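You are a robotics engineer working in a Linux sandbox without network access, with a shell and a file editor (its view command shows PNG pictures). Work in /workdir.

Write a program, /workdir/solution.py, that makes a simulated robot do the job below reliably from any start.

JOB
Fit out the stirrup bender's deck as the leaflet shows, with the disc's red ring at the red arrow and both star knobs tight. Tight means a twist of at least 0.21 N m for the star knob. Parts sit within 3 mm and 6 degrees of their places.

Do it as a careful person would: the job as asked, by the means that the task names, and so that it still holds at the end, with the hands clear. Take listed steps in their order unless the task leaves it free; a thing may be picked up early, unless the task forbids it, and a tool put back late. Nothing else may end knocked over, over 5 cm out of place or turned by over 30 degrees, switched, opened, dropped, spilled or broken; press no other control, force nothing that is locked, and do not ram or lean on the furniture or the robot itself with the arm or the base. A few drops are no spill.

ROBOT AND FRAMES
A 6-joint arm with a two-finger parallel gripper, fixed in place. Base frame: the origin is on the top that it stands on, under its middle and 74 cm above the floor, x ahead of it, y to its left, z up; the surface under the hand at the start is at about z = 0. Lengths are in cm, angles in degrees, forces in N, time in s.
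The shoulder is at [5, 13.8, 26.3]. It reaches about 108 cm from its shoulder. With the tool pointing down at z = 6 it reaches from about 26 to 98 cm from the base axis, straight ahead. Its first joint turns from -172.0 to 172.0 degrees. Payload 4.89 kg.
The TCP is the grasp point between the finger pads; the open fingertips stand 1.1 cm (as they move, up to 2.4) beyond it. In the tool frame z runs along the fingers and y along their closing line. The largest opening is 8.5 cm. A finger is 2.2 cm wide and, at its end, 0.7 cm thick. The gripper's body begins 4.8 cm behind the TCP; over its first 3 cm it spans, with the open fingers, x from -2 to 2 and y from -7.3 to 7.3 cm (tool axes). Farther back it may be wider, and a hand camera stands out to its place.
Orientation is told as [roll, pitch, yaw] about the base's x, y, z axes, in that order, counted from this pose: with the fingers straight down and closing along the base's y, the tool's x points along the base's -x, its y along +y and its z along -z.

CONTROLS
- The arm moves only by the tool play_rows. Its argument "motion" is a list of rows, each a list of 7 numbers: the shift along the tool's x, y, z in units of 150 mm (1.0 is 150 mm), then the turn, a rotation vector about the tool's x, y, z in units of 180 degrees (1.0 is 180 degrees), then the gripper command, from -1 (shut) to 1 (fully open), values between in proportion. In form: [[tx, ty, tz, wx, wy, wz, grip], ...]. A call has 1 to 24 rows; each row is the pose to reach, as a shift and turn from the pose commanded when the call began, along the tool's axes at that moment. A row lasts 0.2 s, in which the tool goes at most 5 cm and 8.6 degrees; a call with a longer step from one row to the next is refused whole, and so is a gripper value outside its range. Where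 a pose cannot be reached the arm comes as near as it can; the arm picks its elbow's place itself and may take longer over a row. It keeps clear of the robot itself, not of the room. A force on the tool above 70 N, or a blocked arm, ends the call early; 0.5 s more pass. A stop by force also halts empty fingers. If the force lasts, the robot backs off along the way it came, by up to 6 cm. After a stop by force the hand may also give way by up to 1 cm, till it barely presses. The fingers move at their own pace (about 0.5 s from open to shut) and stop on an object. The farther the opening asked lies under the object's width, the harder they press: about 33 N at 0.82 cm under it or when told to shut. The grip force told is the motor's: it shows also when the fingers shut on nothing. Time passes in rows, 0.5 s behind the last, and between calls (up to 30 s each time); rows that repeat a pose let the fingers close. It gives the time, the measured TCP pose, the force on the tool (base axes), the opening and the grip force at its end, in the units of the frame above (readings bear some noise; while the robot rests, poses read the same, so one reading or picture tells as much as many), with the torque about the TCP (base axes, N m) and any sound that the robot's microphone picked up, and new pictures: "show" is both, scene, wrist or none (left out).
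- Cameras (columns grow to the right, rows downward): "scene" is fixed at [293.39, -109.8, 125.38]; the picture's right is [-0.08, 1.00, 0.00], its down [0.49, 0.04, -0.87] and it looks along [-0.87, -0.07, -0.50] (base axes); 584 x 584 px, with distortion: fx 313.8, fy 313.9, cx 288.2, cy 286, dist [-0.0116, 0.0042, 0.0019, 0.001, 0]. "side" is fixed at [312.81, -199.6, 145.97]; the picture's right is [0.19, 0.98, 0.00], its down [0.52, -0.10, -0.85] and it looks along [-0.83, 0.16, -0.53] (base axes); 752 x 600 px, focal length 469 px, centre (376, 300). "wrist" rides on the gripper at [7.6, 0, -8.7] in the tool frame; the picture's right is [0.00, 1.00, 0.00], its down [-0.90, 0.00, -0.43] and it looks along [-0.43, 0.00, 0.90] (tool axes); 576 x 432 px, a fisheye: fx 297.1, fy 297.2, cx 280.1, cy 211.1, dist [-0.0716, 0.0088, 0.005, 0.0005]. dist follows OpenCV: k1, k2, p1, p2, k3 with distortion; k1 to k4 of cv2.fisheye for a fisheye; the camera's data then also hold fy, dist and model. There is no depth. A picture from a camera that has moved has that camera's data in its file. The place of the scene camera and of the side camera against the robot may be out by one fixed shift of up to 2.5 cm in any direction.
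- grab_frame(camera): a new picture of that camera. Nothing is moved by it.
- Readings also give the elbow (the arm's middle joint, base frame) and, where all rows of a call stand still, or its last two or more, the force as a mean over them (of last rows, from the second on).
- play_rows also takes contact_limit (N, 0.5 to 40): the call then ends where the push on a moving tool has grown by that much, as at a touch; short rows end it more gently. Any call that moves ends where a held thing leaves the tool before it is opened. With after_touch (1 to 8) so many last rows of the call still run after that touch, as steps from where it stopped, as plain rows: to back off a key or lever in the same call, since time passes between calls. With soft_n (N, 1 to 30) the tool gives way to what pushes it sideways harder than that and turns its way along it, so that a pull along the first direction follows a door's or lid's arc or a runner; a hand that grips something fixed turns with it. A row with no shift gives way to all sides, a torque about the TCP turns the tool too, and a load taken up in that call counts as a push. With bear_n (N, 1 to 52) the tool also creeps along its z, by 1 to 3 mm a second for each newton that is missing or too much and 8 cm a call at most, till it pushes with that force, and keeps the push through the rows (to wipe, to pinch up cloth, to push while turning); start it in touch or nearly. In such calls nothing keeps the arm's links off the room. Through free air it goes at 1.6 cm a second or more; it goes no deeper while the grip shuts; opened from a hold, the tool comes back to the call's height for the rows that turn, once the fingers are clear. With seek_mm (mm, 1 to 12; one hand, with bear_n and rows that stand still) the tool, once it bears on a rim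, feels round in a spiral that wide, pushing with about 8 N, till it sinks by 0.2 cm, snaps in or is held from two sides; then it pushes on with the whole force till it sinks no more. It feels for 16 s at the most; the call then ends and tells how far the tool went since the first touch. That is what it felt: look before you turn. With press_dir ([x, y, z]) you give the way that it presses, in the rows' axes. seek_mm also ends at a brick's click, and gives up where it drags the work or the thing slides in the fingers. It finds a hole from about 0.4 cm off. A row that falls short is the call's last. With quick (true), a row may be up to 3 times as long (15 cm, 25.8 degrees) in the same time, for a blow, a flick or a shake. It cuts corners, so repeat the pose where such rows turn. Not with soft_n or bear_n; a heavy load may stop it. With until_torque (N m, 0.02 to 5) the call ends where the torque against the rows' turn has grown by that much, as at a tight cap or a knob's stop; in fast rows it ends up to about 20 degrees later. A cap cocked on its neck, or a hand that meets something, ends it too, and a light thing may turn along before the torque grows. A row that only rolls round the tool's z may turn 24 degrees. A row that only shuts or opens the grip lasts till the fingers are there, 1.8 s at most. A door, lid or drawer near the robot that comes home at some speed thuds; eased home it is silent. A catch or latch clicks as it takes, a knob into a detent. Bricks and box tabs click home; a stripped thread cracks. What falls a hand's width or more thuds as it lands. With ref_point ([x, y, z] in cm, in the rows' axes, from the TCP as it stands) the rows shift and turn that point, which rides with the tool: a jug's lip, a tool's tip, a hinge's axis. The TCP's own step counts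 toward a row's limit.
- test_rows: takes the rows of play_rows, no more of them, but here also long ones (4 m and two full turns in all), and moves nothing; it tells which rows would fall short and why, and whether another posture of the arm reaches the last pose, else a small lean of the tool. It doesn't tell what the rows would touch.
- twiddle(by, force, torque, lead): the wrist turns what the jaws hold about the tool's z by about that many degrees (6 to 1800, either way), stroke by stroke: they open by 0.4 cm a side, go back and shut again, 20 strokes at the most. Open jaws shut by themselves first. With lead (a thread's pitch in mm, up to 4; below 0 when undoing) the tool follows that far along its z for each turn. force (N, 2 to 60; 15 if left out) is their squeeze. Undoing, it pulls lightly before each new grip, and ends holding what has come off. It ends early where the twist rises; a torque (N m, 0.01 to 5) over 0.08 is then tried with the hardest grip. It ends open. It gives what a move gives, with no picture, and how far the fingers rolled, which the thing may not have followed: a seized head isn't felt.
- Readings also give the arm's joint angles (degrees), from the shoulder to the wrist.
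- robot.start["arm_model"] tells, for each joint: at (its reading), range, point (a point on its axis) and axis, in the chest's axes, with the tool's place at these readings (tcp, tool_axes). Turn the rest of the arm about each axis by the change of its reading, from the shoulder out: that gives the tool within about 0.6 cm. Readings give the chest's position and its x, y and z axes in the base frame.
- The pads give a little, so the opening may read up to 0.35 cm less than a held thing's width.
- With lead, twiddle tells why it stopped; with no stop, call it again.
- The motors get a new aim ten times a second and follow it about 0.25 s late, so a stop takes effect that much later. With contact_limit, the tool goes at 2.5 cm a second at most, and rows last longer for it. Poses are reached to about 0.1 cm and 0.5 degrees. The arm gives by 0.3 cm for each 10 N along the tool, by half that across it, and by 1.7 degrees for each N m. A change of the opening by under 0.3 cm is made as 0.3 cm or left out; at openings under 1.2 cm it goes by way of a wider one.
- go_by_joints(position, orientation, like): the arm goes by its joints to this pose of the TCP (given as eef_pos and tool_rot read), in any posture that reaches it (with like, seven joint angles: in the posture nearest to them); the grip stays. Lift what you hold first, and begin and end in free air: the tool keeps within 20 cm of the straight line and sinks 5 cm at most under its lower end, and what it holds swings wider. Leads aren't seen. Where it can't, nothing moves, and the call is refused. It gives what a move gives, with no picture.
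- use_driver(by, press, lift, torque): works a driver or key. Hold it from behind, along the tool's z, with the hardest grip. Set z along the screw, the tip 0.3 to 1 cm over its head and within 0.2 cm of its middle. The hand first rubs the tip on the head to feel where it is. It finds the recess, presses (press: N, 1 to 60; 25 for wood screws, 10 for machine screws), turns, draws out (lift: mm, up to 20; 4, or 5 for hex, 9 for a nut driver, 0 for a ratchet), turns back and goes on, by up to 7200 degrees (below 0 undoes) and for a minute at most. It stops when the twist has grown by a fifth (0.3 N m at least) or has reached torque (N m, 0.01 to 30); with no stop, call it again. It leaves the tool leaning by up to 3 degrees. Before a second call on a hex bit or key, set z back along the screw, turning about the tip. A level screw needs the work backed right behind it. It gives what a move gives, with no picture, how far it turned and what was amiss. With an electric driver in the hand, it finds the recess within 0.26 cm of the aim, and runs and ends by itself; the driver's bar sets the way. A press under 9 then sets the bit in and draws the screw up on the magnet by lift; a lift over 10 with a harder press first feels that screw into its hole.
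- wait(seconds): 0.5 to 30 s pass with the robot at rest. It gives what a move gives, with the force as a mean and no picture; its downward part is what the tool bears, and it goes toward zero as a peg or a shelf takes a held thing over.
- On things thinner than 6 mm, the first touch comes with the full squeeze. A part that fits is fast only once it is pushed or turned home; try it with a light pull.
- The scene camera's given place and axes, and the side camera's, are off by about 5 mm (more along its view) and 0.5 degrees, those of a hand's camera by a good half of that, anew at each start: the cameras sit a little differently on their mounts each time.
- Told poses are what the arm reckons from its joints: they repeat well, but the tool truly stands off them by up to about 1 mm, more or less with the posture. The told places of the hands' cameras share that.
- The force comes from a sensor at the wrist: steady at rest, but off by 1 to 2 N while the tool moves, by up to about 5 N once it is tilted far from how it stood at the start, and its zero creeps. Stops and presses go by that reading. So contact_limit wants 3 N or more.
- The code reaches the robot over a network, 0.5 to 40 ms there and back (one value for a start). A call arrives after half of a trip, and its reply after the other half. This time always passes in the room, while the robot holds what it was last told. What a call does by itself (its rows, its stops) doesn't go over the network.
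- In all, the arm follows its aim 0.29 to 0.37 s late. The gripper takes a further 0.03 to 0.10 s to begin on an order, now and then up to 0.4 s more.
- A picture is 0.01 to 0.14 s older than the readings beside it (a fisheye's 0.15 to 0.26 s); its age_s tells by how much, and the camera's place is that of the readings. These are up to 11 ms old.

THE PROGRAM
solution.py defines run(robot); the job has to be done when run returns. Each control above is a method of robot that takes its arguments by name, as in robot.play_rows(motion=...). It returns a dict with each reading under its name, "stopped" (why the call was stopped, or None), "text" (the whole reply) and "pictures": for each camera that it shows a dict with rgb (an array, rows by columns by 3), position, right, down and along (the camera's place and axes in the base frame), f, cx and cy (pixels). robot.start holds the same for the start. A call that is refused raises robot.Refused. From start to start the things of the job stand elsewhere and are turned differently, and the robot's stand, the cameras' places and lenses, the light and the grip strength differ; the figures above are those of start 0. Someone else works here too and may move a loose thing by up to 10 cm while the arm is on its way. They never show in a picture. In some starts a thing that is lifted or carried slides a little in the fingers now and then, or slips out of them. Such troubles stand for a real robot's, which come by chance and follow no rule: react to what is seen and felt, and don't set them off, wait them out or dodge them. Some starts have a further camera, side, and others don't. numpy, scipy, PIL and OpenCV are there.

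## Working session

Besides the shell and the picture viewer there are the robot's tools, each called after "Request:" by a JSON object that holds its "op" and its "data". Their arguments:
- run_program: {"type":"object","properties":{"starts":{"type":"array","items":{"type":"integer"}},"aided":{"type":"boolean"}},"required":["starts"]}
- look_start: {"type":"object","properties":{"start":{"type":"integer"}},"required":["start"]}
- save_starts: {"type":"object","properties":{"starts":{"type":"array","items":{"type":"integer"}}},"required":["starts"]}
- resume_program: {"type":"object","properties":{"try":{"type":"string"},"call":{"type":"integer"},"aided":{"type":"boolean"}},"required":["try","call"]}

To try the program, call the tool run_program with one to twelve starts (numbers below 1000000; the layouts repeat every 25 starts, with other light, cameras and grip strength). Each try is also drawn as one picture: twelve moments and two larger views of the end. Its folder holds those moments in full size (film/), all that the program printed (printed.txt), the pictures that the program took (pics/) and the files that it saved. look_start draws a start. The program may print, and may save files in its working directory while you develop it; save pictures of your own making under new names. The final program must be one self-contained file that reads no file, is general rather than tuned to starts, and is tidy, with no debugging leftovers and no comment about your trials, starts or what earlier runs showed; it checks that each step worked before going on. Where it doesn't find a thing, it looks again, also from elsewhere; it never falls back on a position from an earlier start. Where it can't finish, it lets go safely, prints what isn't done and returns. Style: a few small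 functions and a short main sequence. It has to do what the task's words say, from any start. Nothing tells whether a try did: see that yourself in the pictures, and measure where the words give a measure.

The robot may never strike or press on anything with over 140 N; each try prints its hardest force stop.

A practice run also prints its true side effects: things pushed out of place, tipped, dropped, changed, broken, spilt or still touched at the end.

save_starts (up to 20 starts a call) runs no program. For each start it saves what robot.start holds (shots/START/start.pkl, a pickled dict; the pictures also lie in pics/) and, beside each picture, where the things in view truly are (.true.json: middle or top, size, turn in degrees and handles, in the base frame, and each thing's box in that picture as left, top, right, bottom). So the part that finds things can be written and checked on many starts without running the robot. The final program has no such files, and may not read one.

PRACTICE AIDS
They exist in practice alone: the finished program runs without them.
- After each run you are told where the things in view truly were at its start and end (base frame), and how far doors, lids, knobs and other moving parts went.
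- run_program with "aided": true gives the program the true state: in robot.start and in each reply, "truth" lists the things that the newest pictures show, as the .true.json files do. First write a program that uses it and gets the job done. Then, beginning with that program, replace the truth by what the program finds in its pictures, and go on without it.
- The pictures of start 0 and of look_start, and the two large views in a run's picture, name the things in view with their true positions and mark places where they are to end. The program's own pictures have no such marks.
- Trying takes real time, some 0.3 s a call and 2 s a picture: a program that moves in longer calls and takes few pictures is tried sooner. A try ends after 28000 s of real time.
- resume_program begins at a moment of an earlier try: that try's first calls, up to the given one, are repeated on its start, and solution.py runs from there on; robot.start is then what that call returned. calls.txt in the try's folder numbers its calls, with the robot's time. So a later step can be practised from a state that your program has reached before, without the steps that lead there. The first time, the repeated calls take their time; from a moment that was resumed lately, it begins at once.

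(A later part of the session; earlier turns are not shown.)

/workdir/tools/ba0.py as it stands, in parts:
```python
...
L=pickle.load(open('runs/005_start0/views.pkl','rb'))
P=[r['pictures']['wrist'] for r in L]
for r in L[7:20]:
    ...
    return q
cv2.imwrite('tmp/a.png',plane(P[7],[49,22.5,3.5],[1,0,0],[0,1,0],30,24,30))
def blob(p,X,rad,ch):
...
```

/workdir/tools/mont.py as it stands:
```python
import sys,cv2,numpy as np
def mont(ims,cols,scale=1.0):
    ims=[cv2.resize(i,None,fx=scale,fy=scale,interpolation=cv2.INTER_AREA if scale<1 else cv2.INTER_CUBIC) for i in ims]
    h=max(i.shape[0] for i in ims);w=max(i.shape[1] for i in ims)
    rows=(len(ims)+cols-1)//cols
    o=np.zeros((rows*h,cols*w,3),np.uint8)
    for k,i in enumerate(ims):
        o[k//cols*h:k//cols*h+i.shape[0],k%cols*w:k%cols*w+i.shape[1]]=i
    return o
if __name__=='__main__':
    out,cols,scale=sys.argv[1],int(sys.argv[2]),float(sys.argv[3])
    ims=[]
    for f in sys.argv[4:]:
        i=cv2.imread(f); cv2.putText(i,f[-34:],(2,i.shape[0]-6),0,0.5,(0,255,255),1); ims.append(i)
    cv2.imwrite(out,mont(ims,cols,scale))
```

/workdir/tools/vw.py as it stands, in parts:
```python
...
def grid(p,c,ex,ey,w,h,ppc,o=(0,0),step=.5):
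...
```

View /workdir/tmp/m.png

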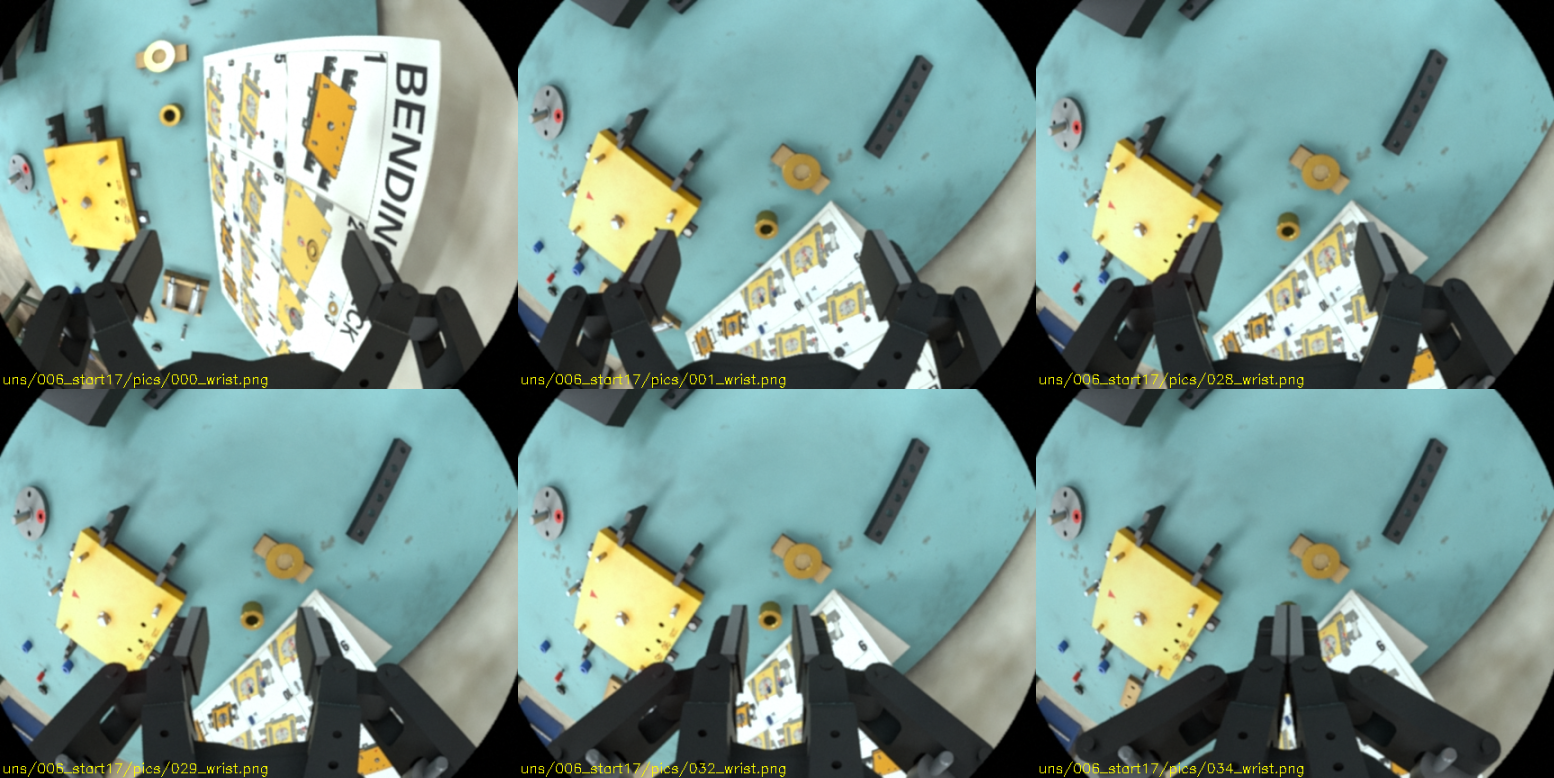

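View /workdir/runs/006_start17/film.png

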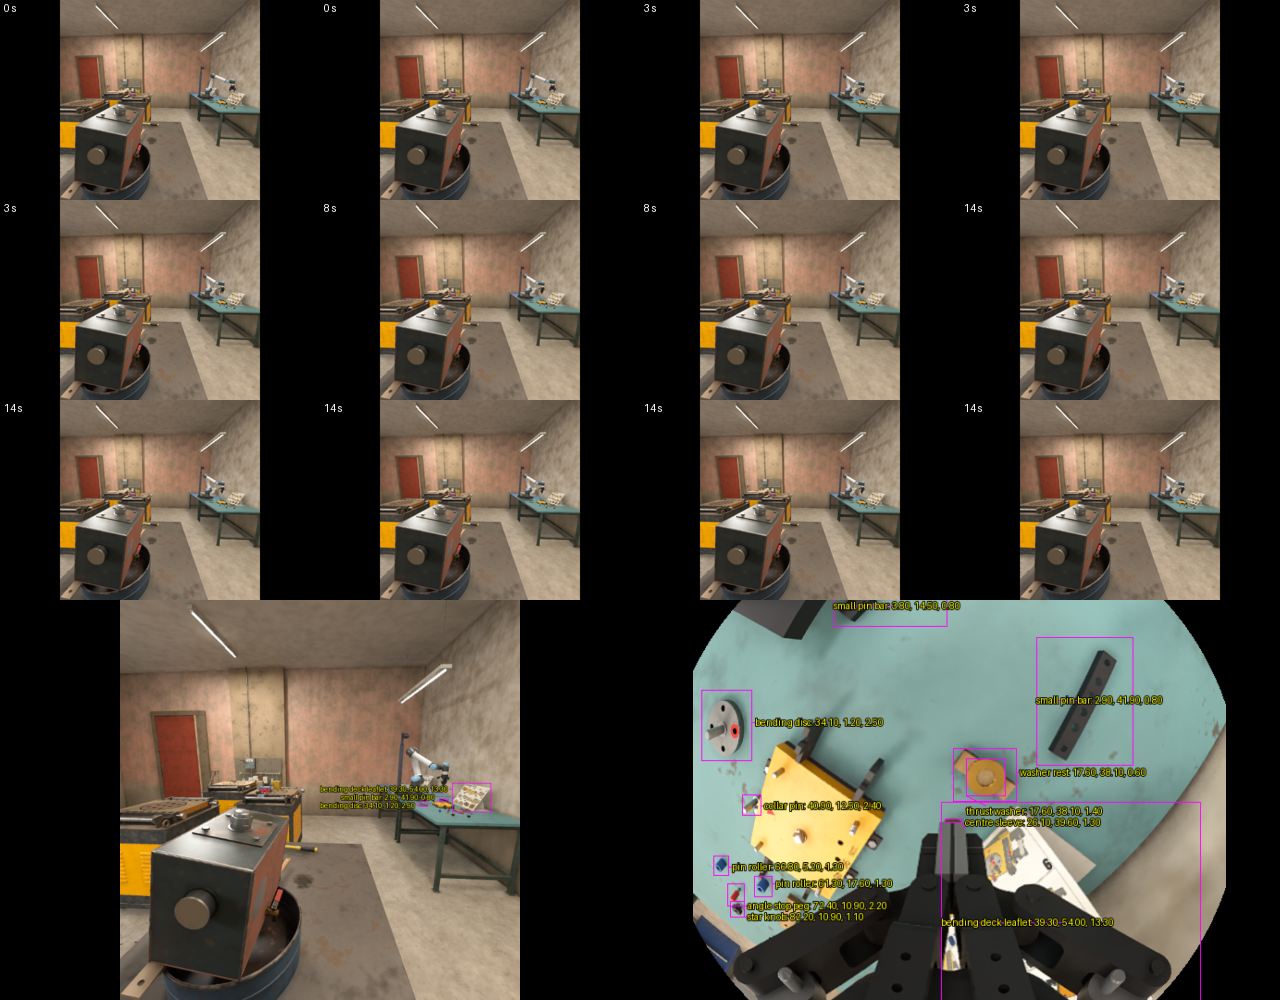

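```bash
cd /workdir; cat > dev/kin.py <<'E'
import numpy as np, cv2, pickle, re, time
from scipy.spatial.transform import Rotation
from numpy.linalg import inv, norm

def shift(x=0., y=0., z=0.):
    T = np.eye(4); T[:3, 3] = x, y, z
    return T
def turn(x=0., y=0., z=0.):
    T = np.eye(4); T[:3, :3] = Rotation.from_rotvec([x, y, z], degrees=True).as_matrix()
    return T
def rotvec(T): return Rotation.from_matrix(T[..., :3, :3]).as_rotvec(degrees=True)
def apply(T, P): return np.asarray(P, float) @ T[:3, :3].T + T[:3, 3]
DOWN = turn(y=180)
SHOULDER = np.array([6., 0., 26.3]); UPPER, FORE, SIDE, WRIST, HAND = 42.5, 39.22, 13.4, 10., 24.2
def joints_for(T):
    z = T[..., :3, 2]; w = T[..., :3, 3] - HAND * z - SHOULDER
    with np.errstate(invalid='ignore'):
        pan = np.arctan2(w[..., 1], w[..., 0]) - np.arcsin(SIDE / np.hypot(w[..., 0], w[..., 1]))
        out = np.stack([np.cos(pan), np.sin(pan), 0 * pan], -1); side = np.cross([0, 0, 1], out)
        link = np.cross(z, side); link /= norm(link, axis=-1, keepdims=True)
        w = w - WRIST * link; r, h = (w * out).sum(-1), w[..., 2]
        elbow = np.arccos((r * r + h * h - UPPER ** 2 - FORE ** 2) / (2 * UPPER * FORE))
        lift = np.arctan2(r, h) - np.arctan2(FORE * np.sin(elbow), UPPER + FORE * np.cos(elbow))
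        pitch = np.arctan2(-link[..., 2], (link * out).sum(-1))
        sway = np.arccos((z * side).sum(-1))
        roll = np.arctan2((T[..., :3, 1] * link).sum(-1), -(T[..., :3, 0] * link).sum(-1))
    return np.degrees(np.stack([pan, lift, elbow, lift + elbow - pitch, sway, roll], -1))
def tool_at(q):
    return (shift(*SHOULDER) @ turn(z=q[0]) @ turn(y=q[1]) @ shift(z=UPPER) @ turn(y=q[2]) @ shift(0, SIDE, FORE) @ turn(y=-q[3])
            @ shift(WRIST) @ turn(x=90 - q[4]) @ shift(z=-HAND) @ turn(z=-q[5]) @ DOWN)
def pose_of(r):
    T = shift(*r['eef_pos']); T[:3, :3] = Rotation.from_euler('xyz', r['tool_rot'], degrees=True).as_matrix()
    return T @ DOWN
def row(A, B, g=1.):
    D = inv(A) @ B
    return [*map(float, D[:3, 3] / 15), *map(float, rotvec(D) / 180), float(g)]
def q_of(r): return np.delete(r['joint angles'], 2)
def goq(robot, r, q, show=None):
    while True:
        q0 = q_of(r); n = int(np.ceil(max(abs(q - q0).sum() / 6, abs(q-q0)[:3].sum()/2.5))) + 1
        path = [tool_at(q0 + (q - q0) * k / n) for k in range(1, n + 1)][:22]
        rows = [row(tool_at(q0), T) for T in path]
        r = robot.play_rows(motion=rows + rows[-1:] * 2, **({'show': show} if show and n <= 22 else {}))
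        if n <= 22 or 'reach' in r['text']: return r
E
cat dev/kin.py > solution.py; cat >> solution.py <<'E'
def run(robot):
    r = robot.start; T = pose_of(r)
    print(joints_for(T), q_of(r), tool_at(q_of(r))[:3, 3], T[:3, 3])
    C = T.copy(); log = []
    def go(B, extra=0):
        nonlocal C, r
        D = inv(C) @ B; n = int(max(norm(D[:3, 3]) / 4, norm(rotvec(D)) / 8)) + 1
        rows = [list(np.array(row(C, B)[:6]) * k / n) + [1.] for k in range(1, n + 1)]
        r = robot.play_rows(motion=rows + rows[-1:] * extra); C = B
        M = pose_of(r); print(np.round(B[:3, 3], 2), np.round(M[:3, 3] - B[:3, 3], 2), np.round(rotvec(M @ inv(B)), 2), r['force'])
    go(shift(56, 20, 14) @ DOWN); go(C); go(C, 3)
    for d in [(0,0,-2),(0,0,-2),(0,0,2),(0,0,-2),(.05,0,0),(.05,0,0),(.05,0,0),(.1,0,0),(-.05,0,0),(-.05,0,0),(-.1,0,0),(0,.05,0),(0,.05,0),(0,.1,0),(0,-.05,0),(0,-.05,0),(0,-.1,0),(3,0,0),(0,0,0),(-3,0,0),(0,0,0),(0,3,0),(0,0,0),(0,-3,0),(0,0,0)]:
        go(shift(*d) @ C)
    go(C @ turn(z=30)); go(C); go(C @ turn(z=-30)); go(C); go(C @ turn(z=.2)); go(C @ turn(z=.2))
    L = []
    for T in (shift(38, 5, 25) @ turn(z=150) @ turn(y=-20) @ DOWN, shift(30, -22, 25) @ turn(z=100) @ turn(y=-20) @ DOWN, shift(40, 15, 35) @ DOWN, shift(0, 38, 30) @ turn(z=-90) @ turn(y=-20) @ DOWN):
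        r = goq(robot, r, joints_for(T), 'wrist'); L.append(r)
    r = goq(robot, r, joints_for(shift(50, 15, 30) @ DOWN))
    rng = np.random.default_rng(0); q0 = q_of(r); A = tool_at(q0); S = []
    while len(S) < 1500:
        a = np.radians(rng.uniform(-100, 160)); d = rng.uniform(14, 42)
        T = shift(6 + d * np.cos(a), d * np.sin(a), rng.uniform(2, 22)) @ turn(*rng.normal(0, 16, 2)) @ turn(z=rng.uniform(-180, 180)) @ DOWN
        q = joints_for(T)
        if np.isnan(q).any() or abs(q[5]) > 165: continue
        qm = q.copy(); qm[1:5] = 20, 90, 110, 90
        qs = [q0 + (qm - q0) * k / 5 for k in range(1, 6)] + [qm + (q - qm) * (1 - (1 - k / 19) ** 1.7) for k in range(1, 20)]
        try: t = robot.test_rows(motion=[row(A, tool_at(x)) for x in qs])['text']
        except robot.Refused as e: t = 'refused ' + str(e)
        S.append((qs, t))
    pickle.dump((L, S), open('self.pkl', 'wb'))
E
```

```text
(no output)
```

Request:
{"op": "run_program", "data": {"starts": [0]}}

```text
start 0: the program ran to its end; ended at 103 s after 1547 calls; force stops 0; side effects: none; picture: runs/007_start0/film.png
truly, at the start (base frame, cm): thrust washer middle [31.8, 31.3, 1.4], turned -29.0 degrees; bending disc middle [31.4, 8.9, 2.5], turned 99.0 degrees; centre sleeve middle [57.7, 38.4, 1.3], turned 150.0 degrees; angle stop peg middle [64.9, 12.8, 2.2], turned -82.0 degrees; small pin bar middle [18.0, 22.6, 0.8], turned 3.0 degrees; collar pin middle [80.5, 13.6, 2.4], turned -135.0 degrees; pin roller middle [93.7, 28.6, 1.3], turned -142.0 degrees; feed roller middle [73.1, 33.7, 1.8], turned 67.0 degrees; small pin bar middle [6.4, 46.0, 0.8], turned 4.0 degrees; collar pin middle [52.3, 7.7, 2.4], turned 62.0 degrees; pin roller middle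 [78.5, 19.4, 1.3], turned 13.0 degrees; star knob middle [86.7, 32.8, 1.1], turned -52.0 degrees; star knob middle [89.9, 20.1, 1.1], turned -16.0 degrees; washer rest middle [31.8, 31.3, 0.6], turned -29.0 degrees; pin holder middle [76.0, 25.5, 0.8], turned 0.0 degrees; bending deck leaflet middle [45.9, 55.0, 13.3], turned -5.0 degrees
truly, at the end (base frame, cm): thrust washer middle [31.8, 31.3, 1.4], turned -29.0 degrees; bending disc middle [31.4, 8.9, 2.5], turned 99.0 degrees; centre sleeve middle [57.7, 38.4, 1.3], turned 150.0 degrees; angle stop peg middle [64.9, 12.8, 2.2], turned -82.0 degrees; small pin bar middle [18.0, 22.6, 0.8], turned 3.0 degrees; collar pin middle [80.5, 13.6, 2.4], turned -135.0 degrees; pin roller middle [93.7, 28.6, 1.3], turned -142.0 degrees; feed roller middle [73.1, 33.7, 1.8], turned 67.0 degrees; small pin bar middle [6.4, 46.0, 0.8], turned 4.0 degrees; collar pin middle [52.3, 7.7, 2.4], turned 62.0 degrees; pin roller middle [78.5, 19.4, 1.3], turned 13.0 degrees; feed roller middle [75.0, 38.3, 1.8], turned 67.0 degrees; star knob middle [86.7, 32.8, 1.1], turned -52.0 degrees; star knob middle [89.9, 20.1, 1.1], turned -16.0 degrees; washer rest middle [31.8, 31.3, 0.6], turned -29.0 degrees; pin holder middle [76.0, 25.5, 0.8], turned 0.0 degrees
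[  4.1204325   -4.43640703 114.18573634 109.74932931  90.
   4.1204325 ] [  4.1  -4.4 114.2 109.8  90.    4.1] [48.57103307 16.48591109 31.18944074] [48.55 16.5  31.22]
[56. 20. 14.] [ 0.01 -0.01  0.01] [-0.1  0.1  0. ] [0.5, 0.1, 0.3]
[56. 20. 14.] [ 0.   -0.03  0.02] [0. 0. 0.] [0.5, 0.0, 0.3]
[56. 20. 14.] [ 0.   -0.03  0.02] [0. 0. 0.] [0.3, -0.1, 0.0]
[56. 20. 12.] [-0.06 -0.03  0.  ] [0. 0. 0.] [0.6, -0.1, 0.2]
[56. 20. 10.] [-0.03  0.   -0.04] [0. 0. 0.] [-0.2, 0.2, -0.2]
[56. 20. 12.] [-0.05  0.01  0.01] [0. 0. 0.] [0.3, 0.1, 0.0]
[56. 20. 10.] [ 0.01  0.   -0.01] [0. 0. 0.] [0.5, -0.1, 0.4]
[56.05 20.   10.  ] [-0.05  0.    0.01] [0. 0. 0.] [0.4, -0.3, 0.5]
[56.1 20.  10. ] [0.01 0.01 0.  ] [0. 0. 0.] [0.5, -0.1, 0.4]
[56.15 20.   10.  ] [-0.04  0.01  0.01] [0. 0. 0.] [0.1, -0.3, 0.2]
[56.25 20.   10.  ] [-0.07  0.01  0.01] [0. 0. 0.] [0.4, -0.2, 0.2]
[56.2 20.  10. ] [-0.02  0.01  0.02] [0. 0. 0.] [0.5, -0.1, 0.2]
[56.15 20.   10.  ] [0.03 0.01 0.01] [0. 0. 0.] [0.6, -0.2, 0.1]
[56.05 20.   10.  ] [0.03 0.02 0.01] [0. 0. 0.] [0.1, -0.2, 0.1]
[56.05 20.05 10.  ] [ 0.03 -0.03  0.  ] [0. 0. 0.] [0.3, -0.1, 0.0]
[56.05 20.1  10.  ] [-0.01  0.03 -0.01] [0. 0. 0.] [0.0, -0.3, 0.1]
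[56.05 20.2  10.  ] [ 0.   -0.   -0.01] [0. 0. 0.] [0.1, -0.3, 0.2]
[56.05 20.15 10.  ] [ 0.    0.05 -0.01] [0. 0. 0.] [0.1, -0.4, 0.3]
[56.05 20.1  10.  ] [ 0.    0.01 -0.01] [0. 0. 0.] [0.2, -0.1, 0.5]
[56.05 20.   10.  ] [ 0.01  0.   -0.01] [0. 0. 0.] [0.1, 0.1, 0.4]
[59.05 20.   10.  ] [ 0.03 -0.01  0.02] [0.  0.1 0. ] [0.0, -0.6, -0.1]
[59.05 20.   10.  ] [-0.01  0.    0.  ] [0. 0. 0.] [-0.1, -0.4, -0.2]
[56.05 20.   10.  ] [ 0.01  0.02 -0.02] [ 0.  -0.1  0. ] [0.2, 0.0, -0.5]
[56.05 20.   10.  ] [ 0.03  0.02 -0.03] [0. 0. 0.] [0.4, -0.1, -0.4]
[56.05 23.   10.  ] [ 0.    0.02 -0.04] [-0.1  0.   0. ] [0.6, 0.0, 0.5]
[56.05 23.   10.  ] [ 0.01 -0.01 -0.04] [0. 0. 0.] [0.4, 0.0, 0.1]
[56.05 20.   10.  ] [-0.05  0.07 -0.02] [ 0.1  0.  -0. ] [0.7, -0.2, 0.0]
[56.05 20.   10.  ] [-0.05  0.08 -0.02] [0. 0. 0.] [1.0, 0.1, -0.1]
[56.05 20.   10.  ] [-0.05 -0.02 -0.04] [-0.  0. -0.] [0.2, -0.2, -0.2]
[56.05 20.   10.  ] [-0.05 -0.02 -0.04] [-0.   0.   0.1] [0.1, 0.1, -0.2]
[56.05 20.   10.  ] [-0.05 -0.01 -0.05] [0.  0.  0.2] [0.4, -0.1, 0.2]
[56.05 20.   10.  ] [-0.05 -0.01 -0.05] [0.  0.  0.1] [0.3, 0.0, 0.3]
[56.05 20.   10.  ] [-0.05 -0.01 -0.05] [-0.  -0.   0.3] [0.4, 0.1, 0.2]
[56.05 20.   10.  ] [-0.05 -0.01 -0.06] [-0.  0. -0.] [0.6, 0.1, 0.2]
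```

```bash
cd /workdir; python3 - <<'E'
import sys; sys.path.insert(0,'tools'); sys.path.insert(0,'dev')
from vw import *
import re,collections
L,S=pickle.load(open('runs/007_start0/self.pkl','rb'))
print(collections.Counter(re.sub(r'[\d\., ]+',' ',t) for q,t in S).most_common())
print([t for q,t in S[:8]])
X,Y,Z=np.eye(3)
P=[r['pictures']['wrist'] for r in L]
print([r['eef_pos'] for r in L])
cv2.imwrite('tmp/a.png',mont([p['rgb'][::-1,::-1,::-1] for p in (P[0],P[1],P[3])]+[grid(P[0],[0,0,0],X,Y,48,36,12,step=5),grid(P[3],[0,0,0],X,Y,48,36,12,step=5),grid(P[3],[0,9,15],X,Z,48,36,12,(0,15),step=5)],3))
E
```

```text
[('every row is in reach', 706), ("would fall short: row (row : the arm would meet the robot's body; short by cm and degrees; no clear posture reaches the last pose from here; it does with the tool turned by [- - ] degrees about the base axes)", 122), ('would fall short: row (row : joint at its end ( is at the shoulder); short by cm and degrees; another posture of the arm reaches the last pose)', 120), ("would fall short: row (row : the arm would meet the robot's body; short by cm and degrees; another posture of the arm reaches the last pose)", 108), ("would fall short: row (row : the arm would meet the robot's body; short by cm and degrees; no clear posture reaches the last pose from here)", 102), ("would fall short: row (row : the arm would meet the robot's body; short by cm and degrees; no clear posture reaches the last pose from here; it does with the tool turned by [- ] degrees about the base axes)", 71), ("would fall short: row (row : the arm would meet the robot's body; short by cm and degrees; no clear posture reaches the last pose from here; it does with the tool turned by [ - ] degrees about the base axes)", 55), ("would fall short: row (row : the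 arm would meet the robot's body; short by cm and degrees; no clear posture reaches the last pose from here; it does with the tool turned by [ ] degrees about the base axes)", 54), ("would fall short: row (row : the arm would meet the robot's body; short by cm and degrees; no clear posture reaches the last pose from here; it does with the tool turned by [- - - ] degrees about the base axes)", 51), ('would fall short: row (row : joint at its end ( is at the shoulder); short by cm and degrees; no clear posture reaches the last pose from here; it does with the tool turned by [- - ] degrees about the base axes)', 23), ('would fall short: row (row : joint at its end ( is at the shoulder); short by cm and degrees; no clear posture reaches the last pose from here; it does with the tool turned by [ - ] degrees about the base axes)', 21), ('would fall short: row (row : joint at its end ( is at the shoulder); short by cm and degrees; no clear posture reaches the last pose from here; it does with the tool turned by [ ] degrees about the base axes)', 19), ('would fall short: row (row : joint at its end ( is at the shoulder); short by cm and degrees; no clear posture reaches the last pose from here)', 16), ("would fall short: row (row : the arm would meet the robot's body; short by cm and degrees; no clear posture reaches the last pose from here; it does with the tool turned by [ - - ] degrees about the base axes)", 13), ('would fall short: row (row : joint at its end ( is at the shoulder); short by cm and degrees; no clear posture reaches the last pose from here; it does with the tool turned by [- ] degrees about the base axes)', 7), ('would fall short: row (row : joint at its end ( is at the shoulder); short by cm and degrees; no clear posture reaches the last pose from here; it does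 with the tool turned by [ - - ] degrees about the base axes)', 6), ('would fall short: row (row : joint at its end ( is at the shoulder); short by cm and degrees; no clear posture reaches the last pose from here; it does with the tool turned by [- - - ] degrees about the base axes)', 6)]
["would fall short: row 16, 17, 18, 19, 20, 21, 22, 23, 24 (row 16: the arm would meet the robot's body; short by 0.5 cm and 0.0 degrees; no clear posture reaches the last pose from here; it does with the tool turned by [-8.0, -13.0, -1.0] degrees about the base axes)", 'would fall short: row 14, 15, 16, 17, 18, 19, 20, 21, 22, 23, 24 (row 14: joint 6 at its end (1 is at the shoulder); short by 0.3 cm and 53.0 degrees; another posture of the arm reaches the last pose)', "would fall short: row 12, 13, 14, 15, 16, 17, 18, 19, 20, 21, 22, 23, 24 (row 12: the arm would meet the robot's body; short by 3.3 cm and 1.0 degrees; no clear posture reaches the last pose from here)", "would fall short: row 23, 24 (row 23: the arm would meet the robot's body; short by 0.4 cm and 0.0 degrees; no clear posture reaches the last pose from here; it does with the tool turned by [-8.0, -11.0, -6.0] degrees about the base axes)", "would fall short: row 18, 19, 20, 21, 22, 23, 24 (row 18: the arm would meet the robot's body; short by 1.7 cm and 1.0 degrees; no clear posture reaches the last pose from here; it does with the tool turned by [-15.0, -3.0, -1.0] degrees about the base axes)", "would fall short: row 19, 20, 21, 22, 23, 24 (row 19: the arm would meet the robot's body; short by 2.2 cm and 0.0 degrees; another posture of the arm reaches the last pose)", 'every row is in reach', 'every row is in reach']
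[[37.97, 5.04, 24.98], [29.9, -22.01, 25.05], [40.01, 15.03, 35.05], [-0.01, 37.98, 30.01]]
```

View /workdir/tmp/a.png

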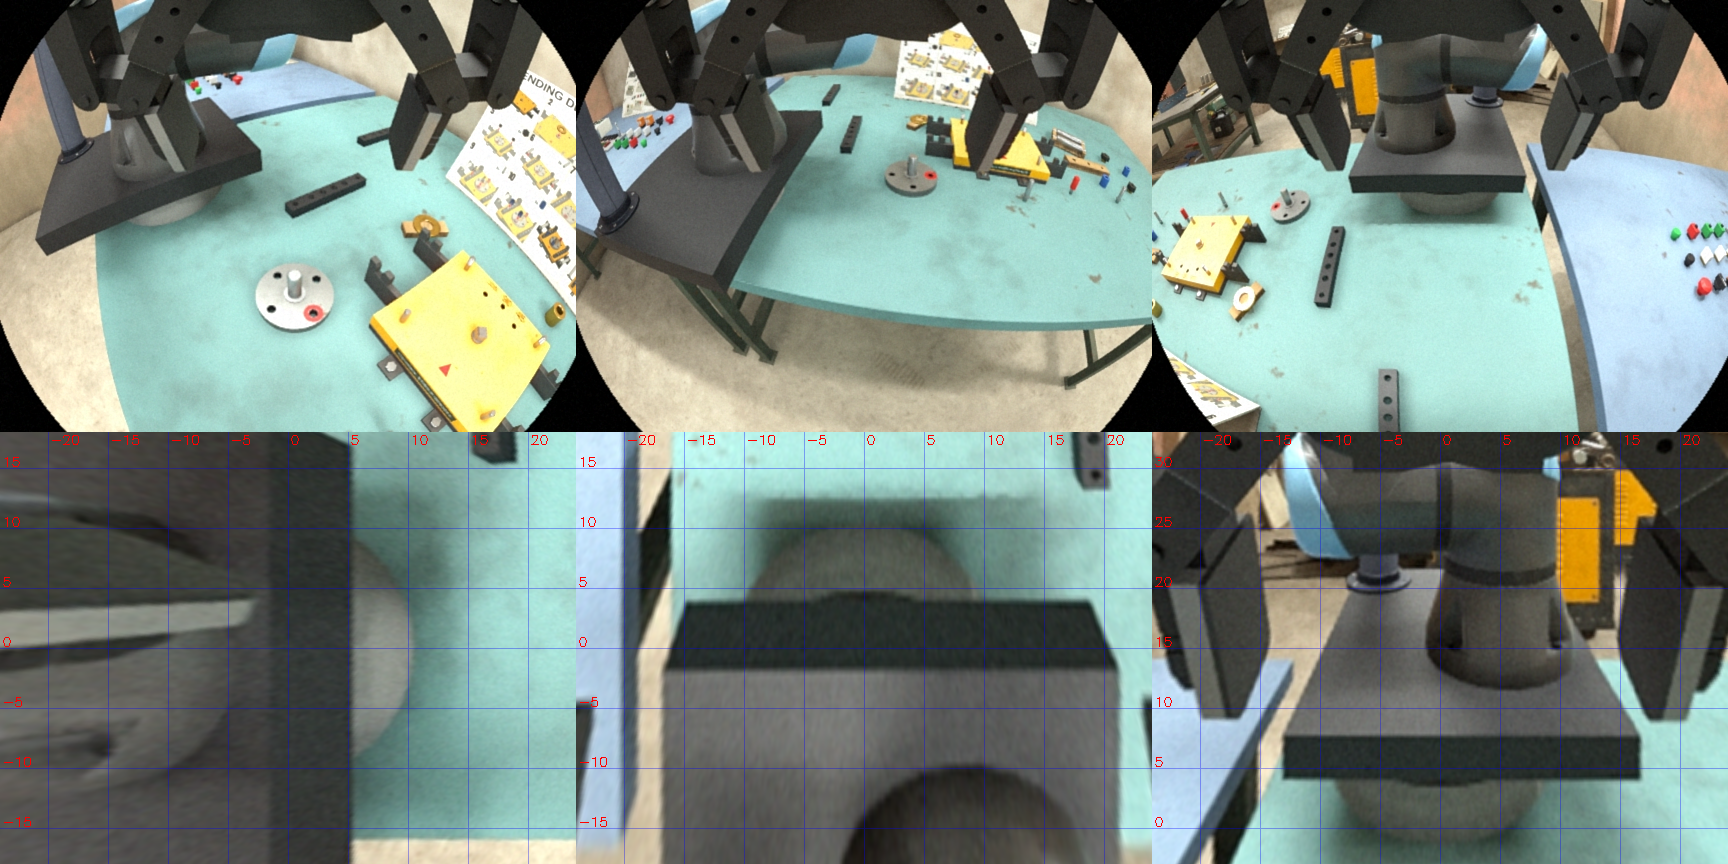

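```bash
cd /workdir; cat > tools/selffit.py <<'E'
import sys; sys.path.insert(0,'tools'); sys.path.insert(0,'dev')
from vw import *
from kin import *
L,S=pickle.load(open('runs/007_start0/self.pkl','rb'))
X,Y,Z=np.eye(3)
P=[r['pictures']['wrist'] for r in L]
cv2.imwrite('tmp/a.png',mont([grid(P[i],[0,-15,10],X,Y,48,70,9,(0,-15),step=5) for i in (0,1,3)],3))
ok=[];bad=[]
for qs,t in S:
    if t.startswith('every'): ok+=qs[8:]
    elif 'body' in t:
        k=int(re.search(r'\(row (\d+)',t).group(1))-1; ok+=qs[8:k]; bad.append(qs[k])
def seg(P,a,b):
    t=np.clip((P-a)@(b-a)/((b-a)@(b-a)),0,1); return norm(P-a-t[...,None]*(b-a),axis=-1)
def feats(q):
    T=tool_at(q); S1=shift(*SHOULDER)@turn(z=q[0]); U=S1@turn(y=q[1]); F=U@shift(z=UPPER)@turn(y=q[2])
    pts=np.vstack([apply(T,[[0,0,0],[0,0,-6],[0,0,-12],[0,0,-18],[0,0,-24.2],[7.6,0,-8.7],[0,5,0],[0,7,-6]]),apply(F,[[0,SIDE,FORE],[0,0,FORE]])])
    box=norm(np.maximum(abs(pts-[1.5,-15,8.5])-[13.5,27,1.5],0),axis=1)
    return np.array([box,seg(pts,np.array([6,0,10.]),SHOULDER),seg(pts,*apply(U,[[0,0,0],[0,13.8,0]])),seg(pts,*apply(U,[[0,13.8,0],[0,13.8,UPPER]])),seg(pts,*apply(F,[[0,0,0],[0,0,FORE]])),seg(pts,np.array([-9,-33,10.]),np.array([-9,-33,100.]))])
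A=np.array([feats(q) for q in ok]);B=np.array([feats(q) for q in bad])
m=A.min(0); print('rows: plate base shoulder upper fore mast; cols tcp,-6,-12,-18,-24,cam,finger,knuckle,w1,foreend'); print(np.round(m,1))
print((B<m).sum(0)); 
for e in (0,.5,1,2): print(e,(B<m+e*(m>0.1)*(A.std(0)>.1)).any((1,2)).mean())
ok=np.array(ok); print(ok.min(0),ok.max(0))
E
python3 tools/selffit.py
```

```text
rows: plate base shoulder upper fore mast; cols tcp,-6,-12,-18,-24,cam,finger,knuckle,w1,foreend
[[ 0.   0.   0.4  6.2 12.2  0.   0.   0.   7.6  3.1]
 [14.9 16.8 18.  20.8 25.  12.3 10.8 10.2 19.4 14. ]
 [10.5 12.5 14.2 17.2 21.1  8.9  9.1  7.7 14.6 14.6]
 [10.5 12.5 14.2 17.3 17.   9.2  9.4  9.4 13.4 19.3]
 [19.8 16.  13.8 14.  14.   9.8 18.3 12.5 13.4  0. ]
 [13.6 14.6 15.7 16.7 17.8  8.3 11.9 11.7 17.6  4.2]]
[[  0   0   0   1   1   0   0   0   1   1]
 [  0   3   2   2  26   4   0   2  96  96]
 [ 10   9   7  13  26  10  15   2 155 155]
 [ 11   8   7  14   1   9  15  12 155 155]
 [  0   0   0   0   1   0   0   0   0   0]
 [  1   1   1   1   1   1   0   0  28   0]]
0 0.4201388888888889
0.5 0.5329861111111112
1 0.5711805555555556
2 0.6232638888888888
[-107.75250174  -82.4474741    94.21869951   48.03739515   44.25368187
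 -164.84684792] [124.74107791  66.39733362 159.97901239 246.47387231 136.61006714
 164.6294987 ]
```

View /workdir/tmp/a.png

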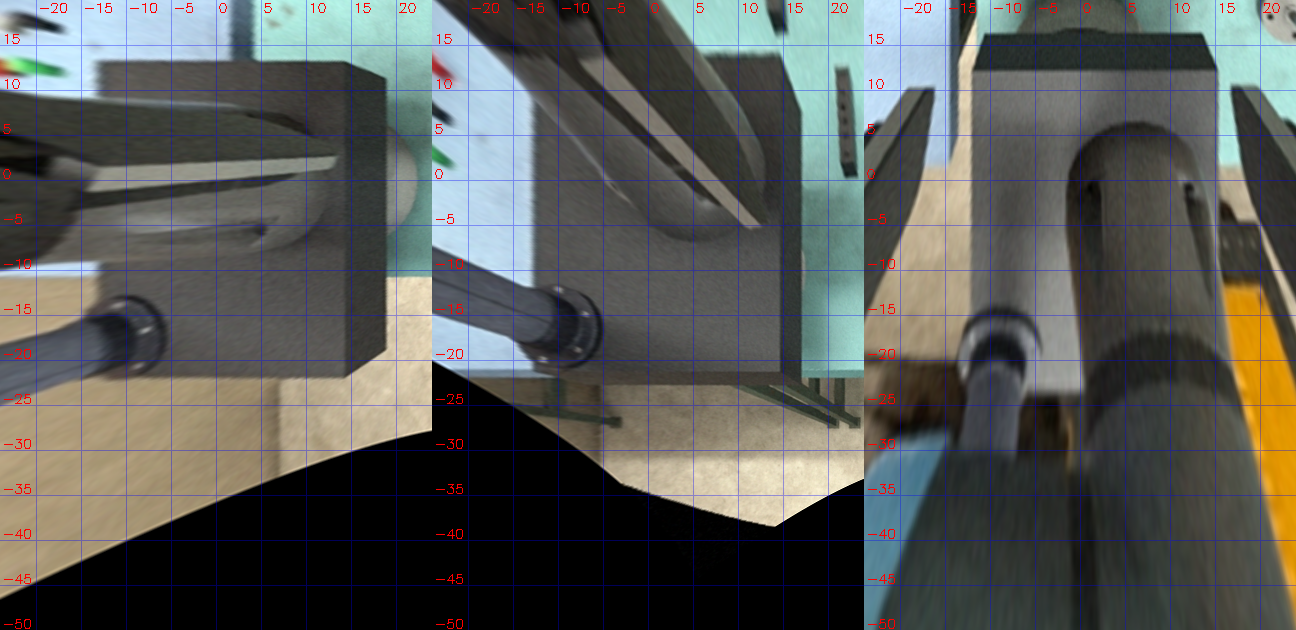

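```bash
cd /workdir; sed -i 's/\[1.5,-15,8.5\])-\[13.5,27,1.5\]/[1,-4.75,8.75])-[13.5,17.25,1.25]/; s/-9,-33/-9,-16/g' tools/selffit.py; cat >> tools/selffit.py <<'E'
bad=np.array(bad)
for e in (0,.5,1,2): print(e,((B<m+e*(m>0.1)*(A.std(0)>.1)).any((1,2))|(bad[:,2]>158)).mean())
un=~((B<m+.5*(m>0.1)*(A.std(0)>.1)).any((1,2))|(bad[:,2]>158))
print(un.sum()); 
Af=A.reshape(len(A),-1);Bf=B.reshape(len(B),-1); left=bad[:,2]<=157; keep=ok[:,2]<=157
print(left.sum(),(~keep).sum(),len(ok))
for it in range(10):
    best=max(((((Bf[left,j]<t).sum())/(8+(Af[keep,j]<t).sum())),j,t) for j in range(60) for t in np.arange(1,28,.5))
    _,j,t=best; left&=Bf[:,j]>=t; keep&=Af[:,j]>=t; print(divmod(j,10),t,left.sum(),(~keep).sum())
E
python3 tools/selffit.py
```

```text
rows: plate base shoulder upper fore mast; cols tcp,-6,-12,-18,-24,cam,finger,knuckle,w1,foreend
[[ 0.6  2.3  5.7 10.5 14.8  2.1  1.1  0.7  7.4  7.3]
 [14.9 16.8 18.  20.8 25.  12.3 10.8 10.2 19.4 14. ]
 [10.5 12.5 14.2 17.2 21.1  8.9  9.1  7.7 14.6 14.6]
 [10.5 12.5 14.2 17.3 17.   9.2  9.4  9.4 13.4 19.3]
 [19.8 16.  13.8 14.  14.   9.8 18.3 12.5 13.4  0. ]
 [17.4 19.4 21.4 23.5 23.6 16.6 14.3 14.3 22.5 10.1]]
[[  1   1   1   2   0   1   4   2   1   6]
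 [  0   3   2   2  26   4   0   2  96  96]
 [ 10   9   7  13  26  10  15   2 155 155]
 [ 11   8   7  14   1   9  15  12 155 155]
 [  0   0   0   0   1   0   0   0   0   0]
 [  0   1   0   0   1   0   2   1   2   2]]
0 0.3888888888888889
0.5 0.4722222222222222
1 0.4930555555555556
2 0.5260416666666666
[-107.75250174  -82.4474741    94.21869951   48.03739515   44.25368187
 -164.84684792] [124.74107791  66.39733362 159.97901239 246.47387231 136.61006714
 164.6294987 ]
0 0.4548611111111111
0.5 0.4739583333333333
1 0.4930555555555556
2 0.5260416666666666
303
368 327 15326
(3, 6) 9.5 352 328
(3, 2) 15.0 337 331
(3, 7) 9.5 328 332
(3, 0) 12.5 318 340
(1, 9) 15.5 313 340
(3, 5) 10.0 307 342
(0, 9) 8.0 302 344
(0, 1) 7.0 293 361
(3, 1) 15.0 283 384
(5, 8) 23.5 281 385
```

```bash
cd /workdir; cat >> tools/selffit.py <<'E'
print('=====')
def f2(q):
    S1=shift(*SHOULDER)@turn(z=q[0]); U=S1@turn(y=q[1]); F=U@shift(z=UPPER)@turn(y=q[2]); T=tool_at(q)
    u=apply(U,[[0,13.8,z] for z in np.linspace(0,UPPER,15)]); f=apply(F,[[0,0,z] for z in np.linspace(0,FORE,15)])
    a,b=np.array([-9,-16,10.]),np.array([-9,-16,100.])
    return [seg(u,a,b).min(),seg(f,a,b).min()]
A2=np.array([f2(q) for q in ok]);B2=np.array([f2(q) for q in bad]); print(A2.min(0),(B2<A2.min(0)+.5).sum(0))
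Af=np.c_[Af,A2];Bf=np.c_[Bf,B2]; left=bad[:,2]<=159; keep=ok[:,2]<=159
for it in range(12):
    best=max(((((Bf[left,j]<t).sum())/(12+(Af[keep,j]<t).sum())),j,t) for j in range(62) for t in np.arange(1,28,.5))
    _,j,t=best; left&=Bf[:,j]>=t; keep&=Af[:,j]>=t; print(divmod(j,10),t,left.sum(),(~keep).sum())
print(np.round(bad[left][:15]))
E
python3 tools/selffit.py | sed -n '/=====/,$p'
```

```text
=====
[8.92117477 6.45772422] [110  77]
(6, 0) 9.0 294 73
(6, 1) 7.0 218 75
(3, 2) 15.0 197 78
(3, 6) 9.5 184 79
(3, 7) 9.5 175 80
(6, 1) 9.0 131 137
(3, 1) 14.5 113 158
(0, 8) 11.5 103 167
(3, 3) 18.0 97 172
(0, 0) 3.5 90 183
(0, 9) 7.0 87 183
(6, 0) 9.5 68 260
[[ 112.   -1.  141.  148.   95.   22.]
 [ 112.    4.  154.  147.  100.  121.]
 [ -15.   55.  154.  246.   90.  118.]
 [ -59.   29.  153.  170.  122.   27.]
 [  66.  -19.  132.  113.   91.  137.]
 [-107.   25.  148.  184.   84. -104.]
 [  70.  -16.  144.  129.  109.  125.]
 [  64.  -17.  150.  133.   80.  128.]
 [  54.  -18.  134.  124.  112.  -18.]
 [  42.   46.  158.  218.  108.  105.]
 [ 105.   -5.  129.  120.  105.  -53.]
 [ 104.   -5.  136.  128.   94.   35.]
 [ 112.   -2.  130.  107.   88.  -67.]
 [  70.  -16.  150.  142.  108.  -59.]
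 [-106.   -3.  138.  148.   90. -139.]]
```

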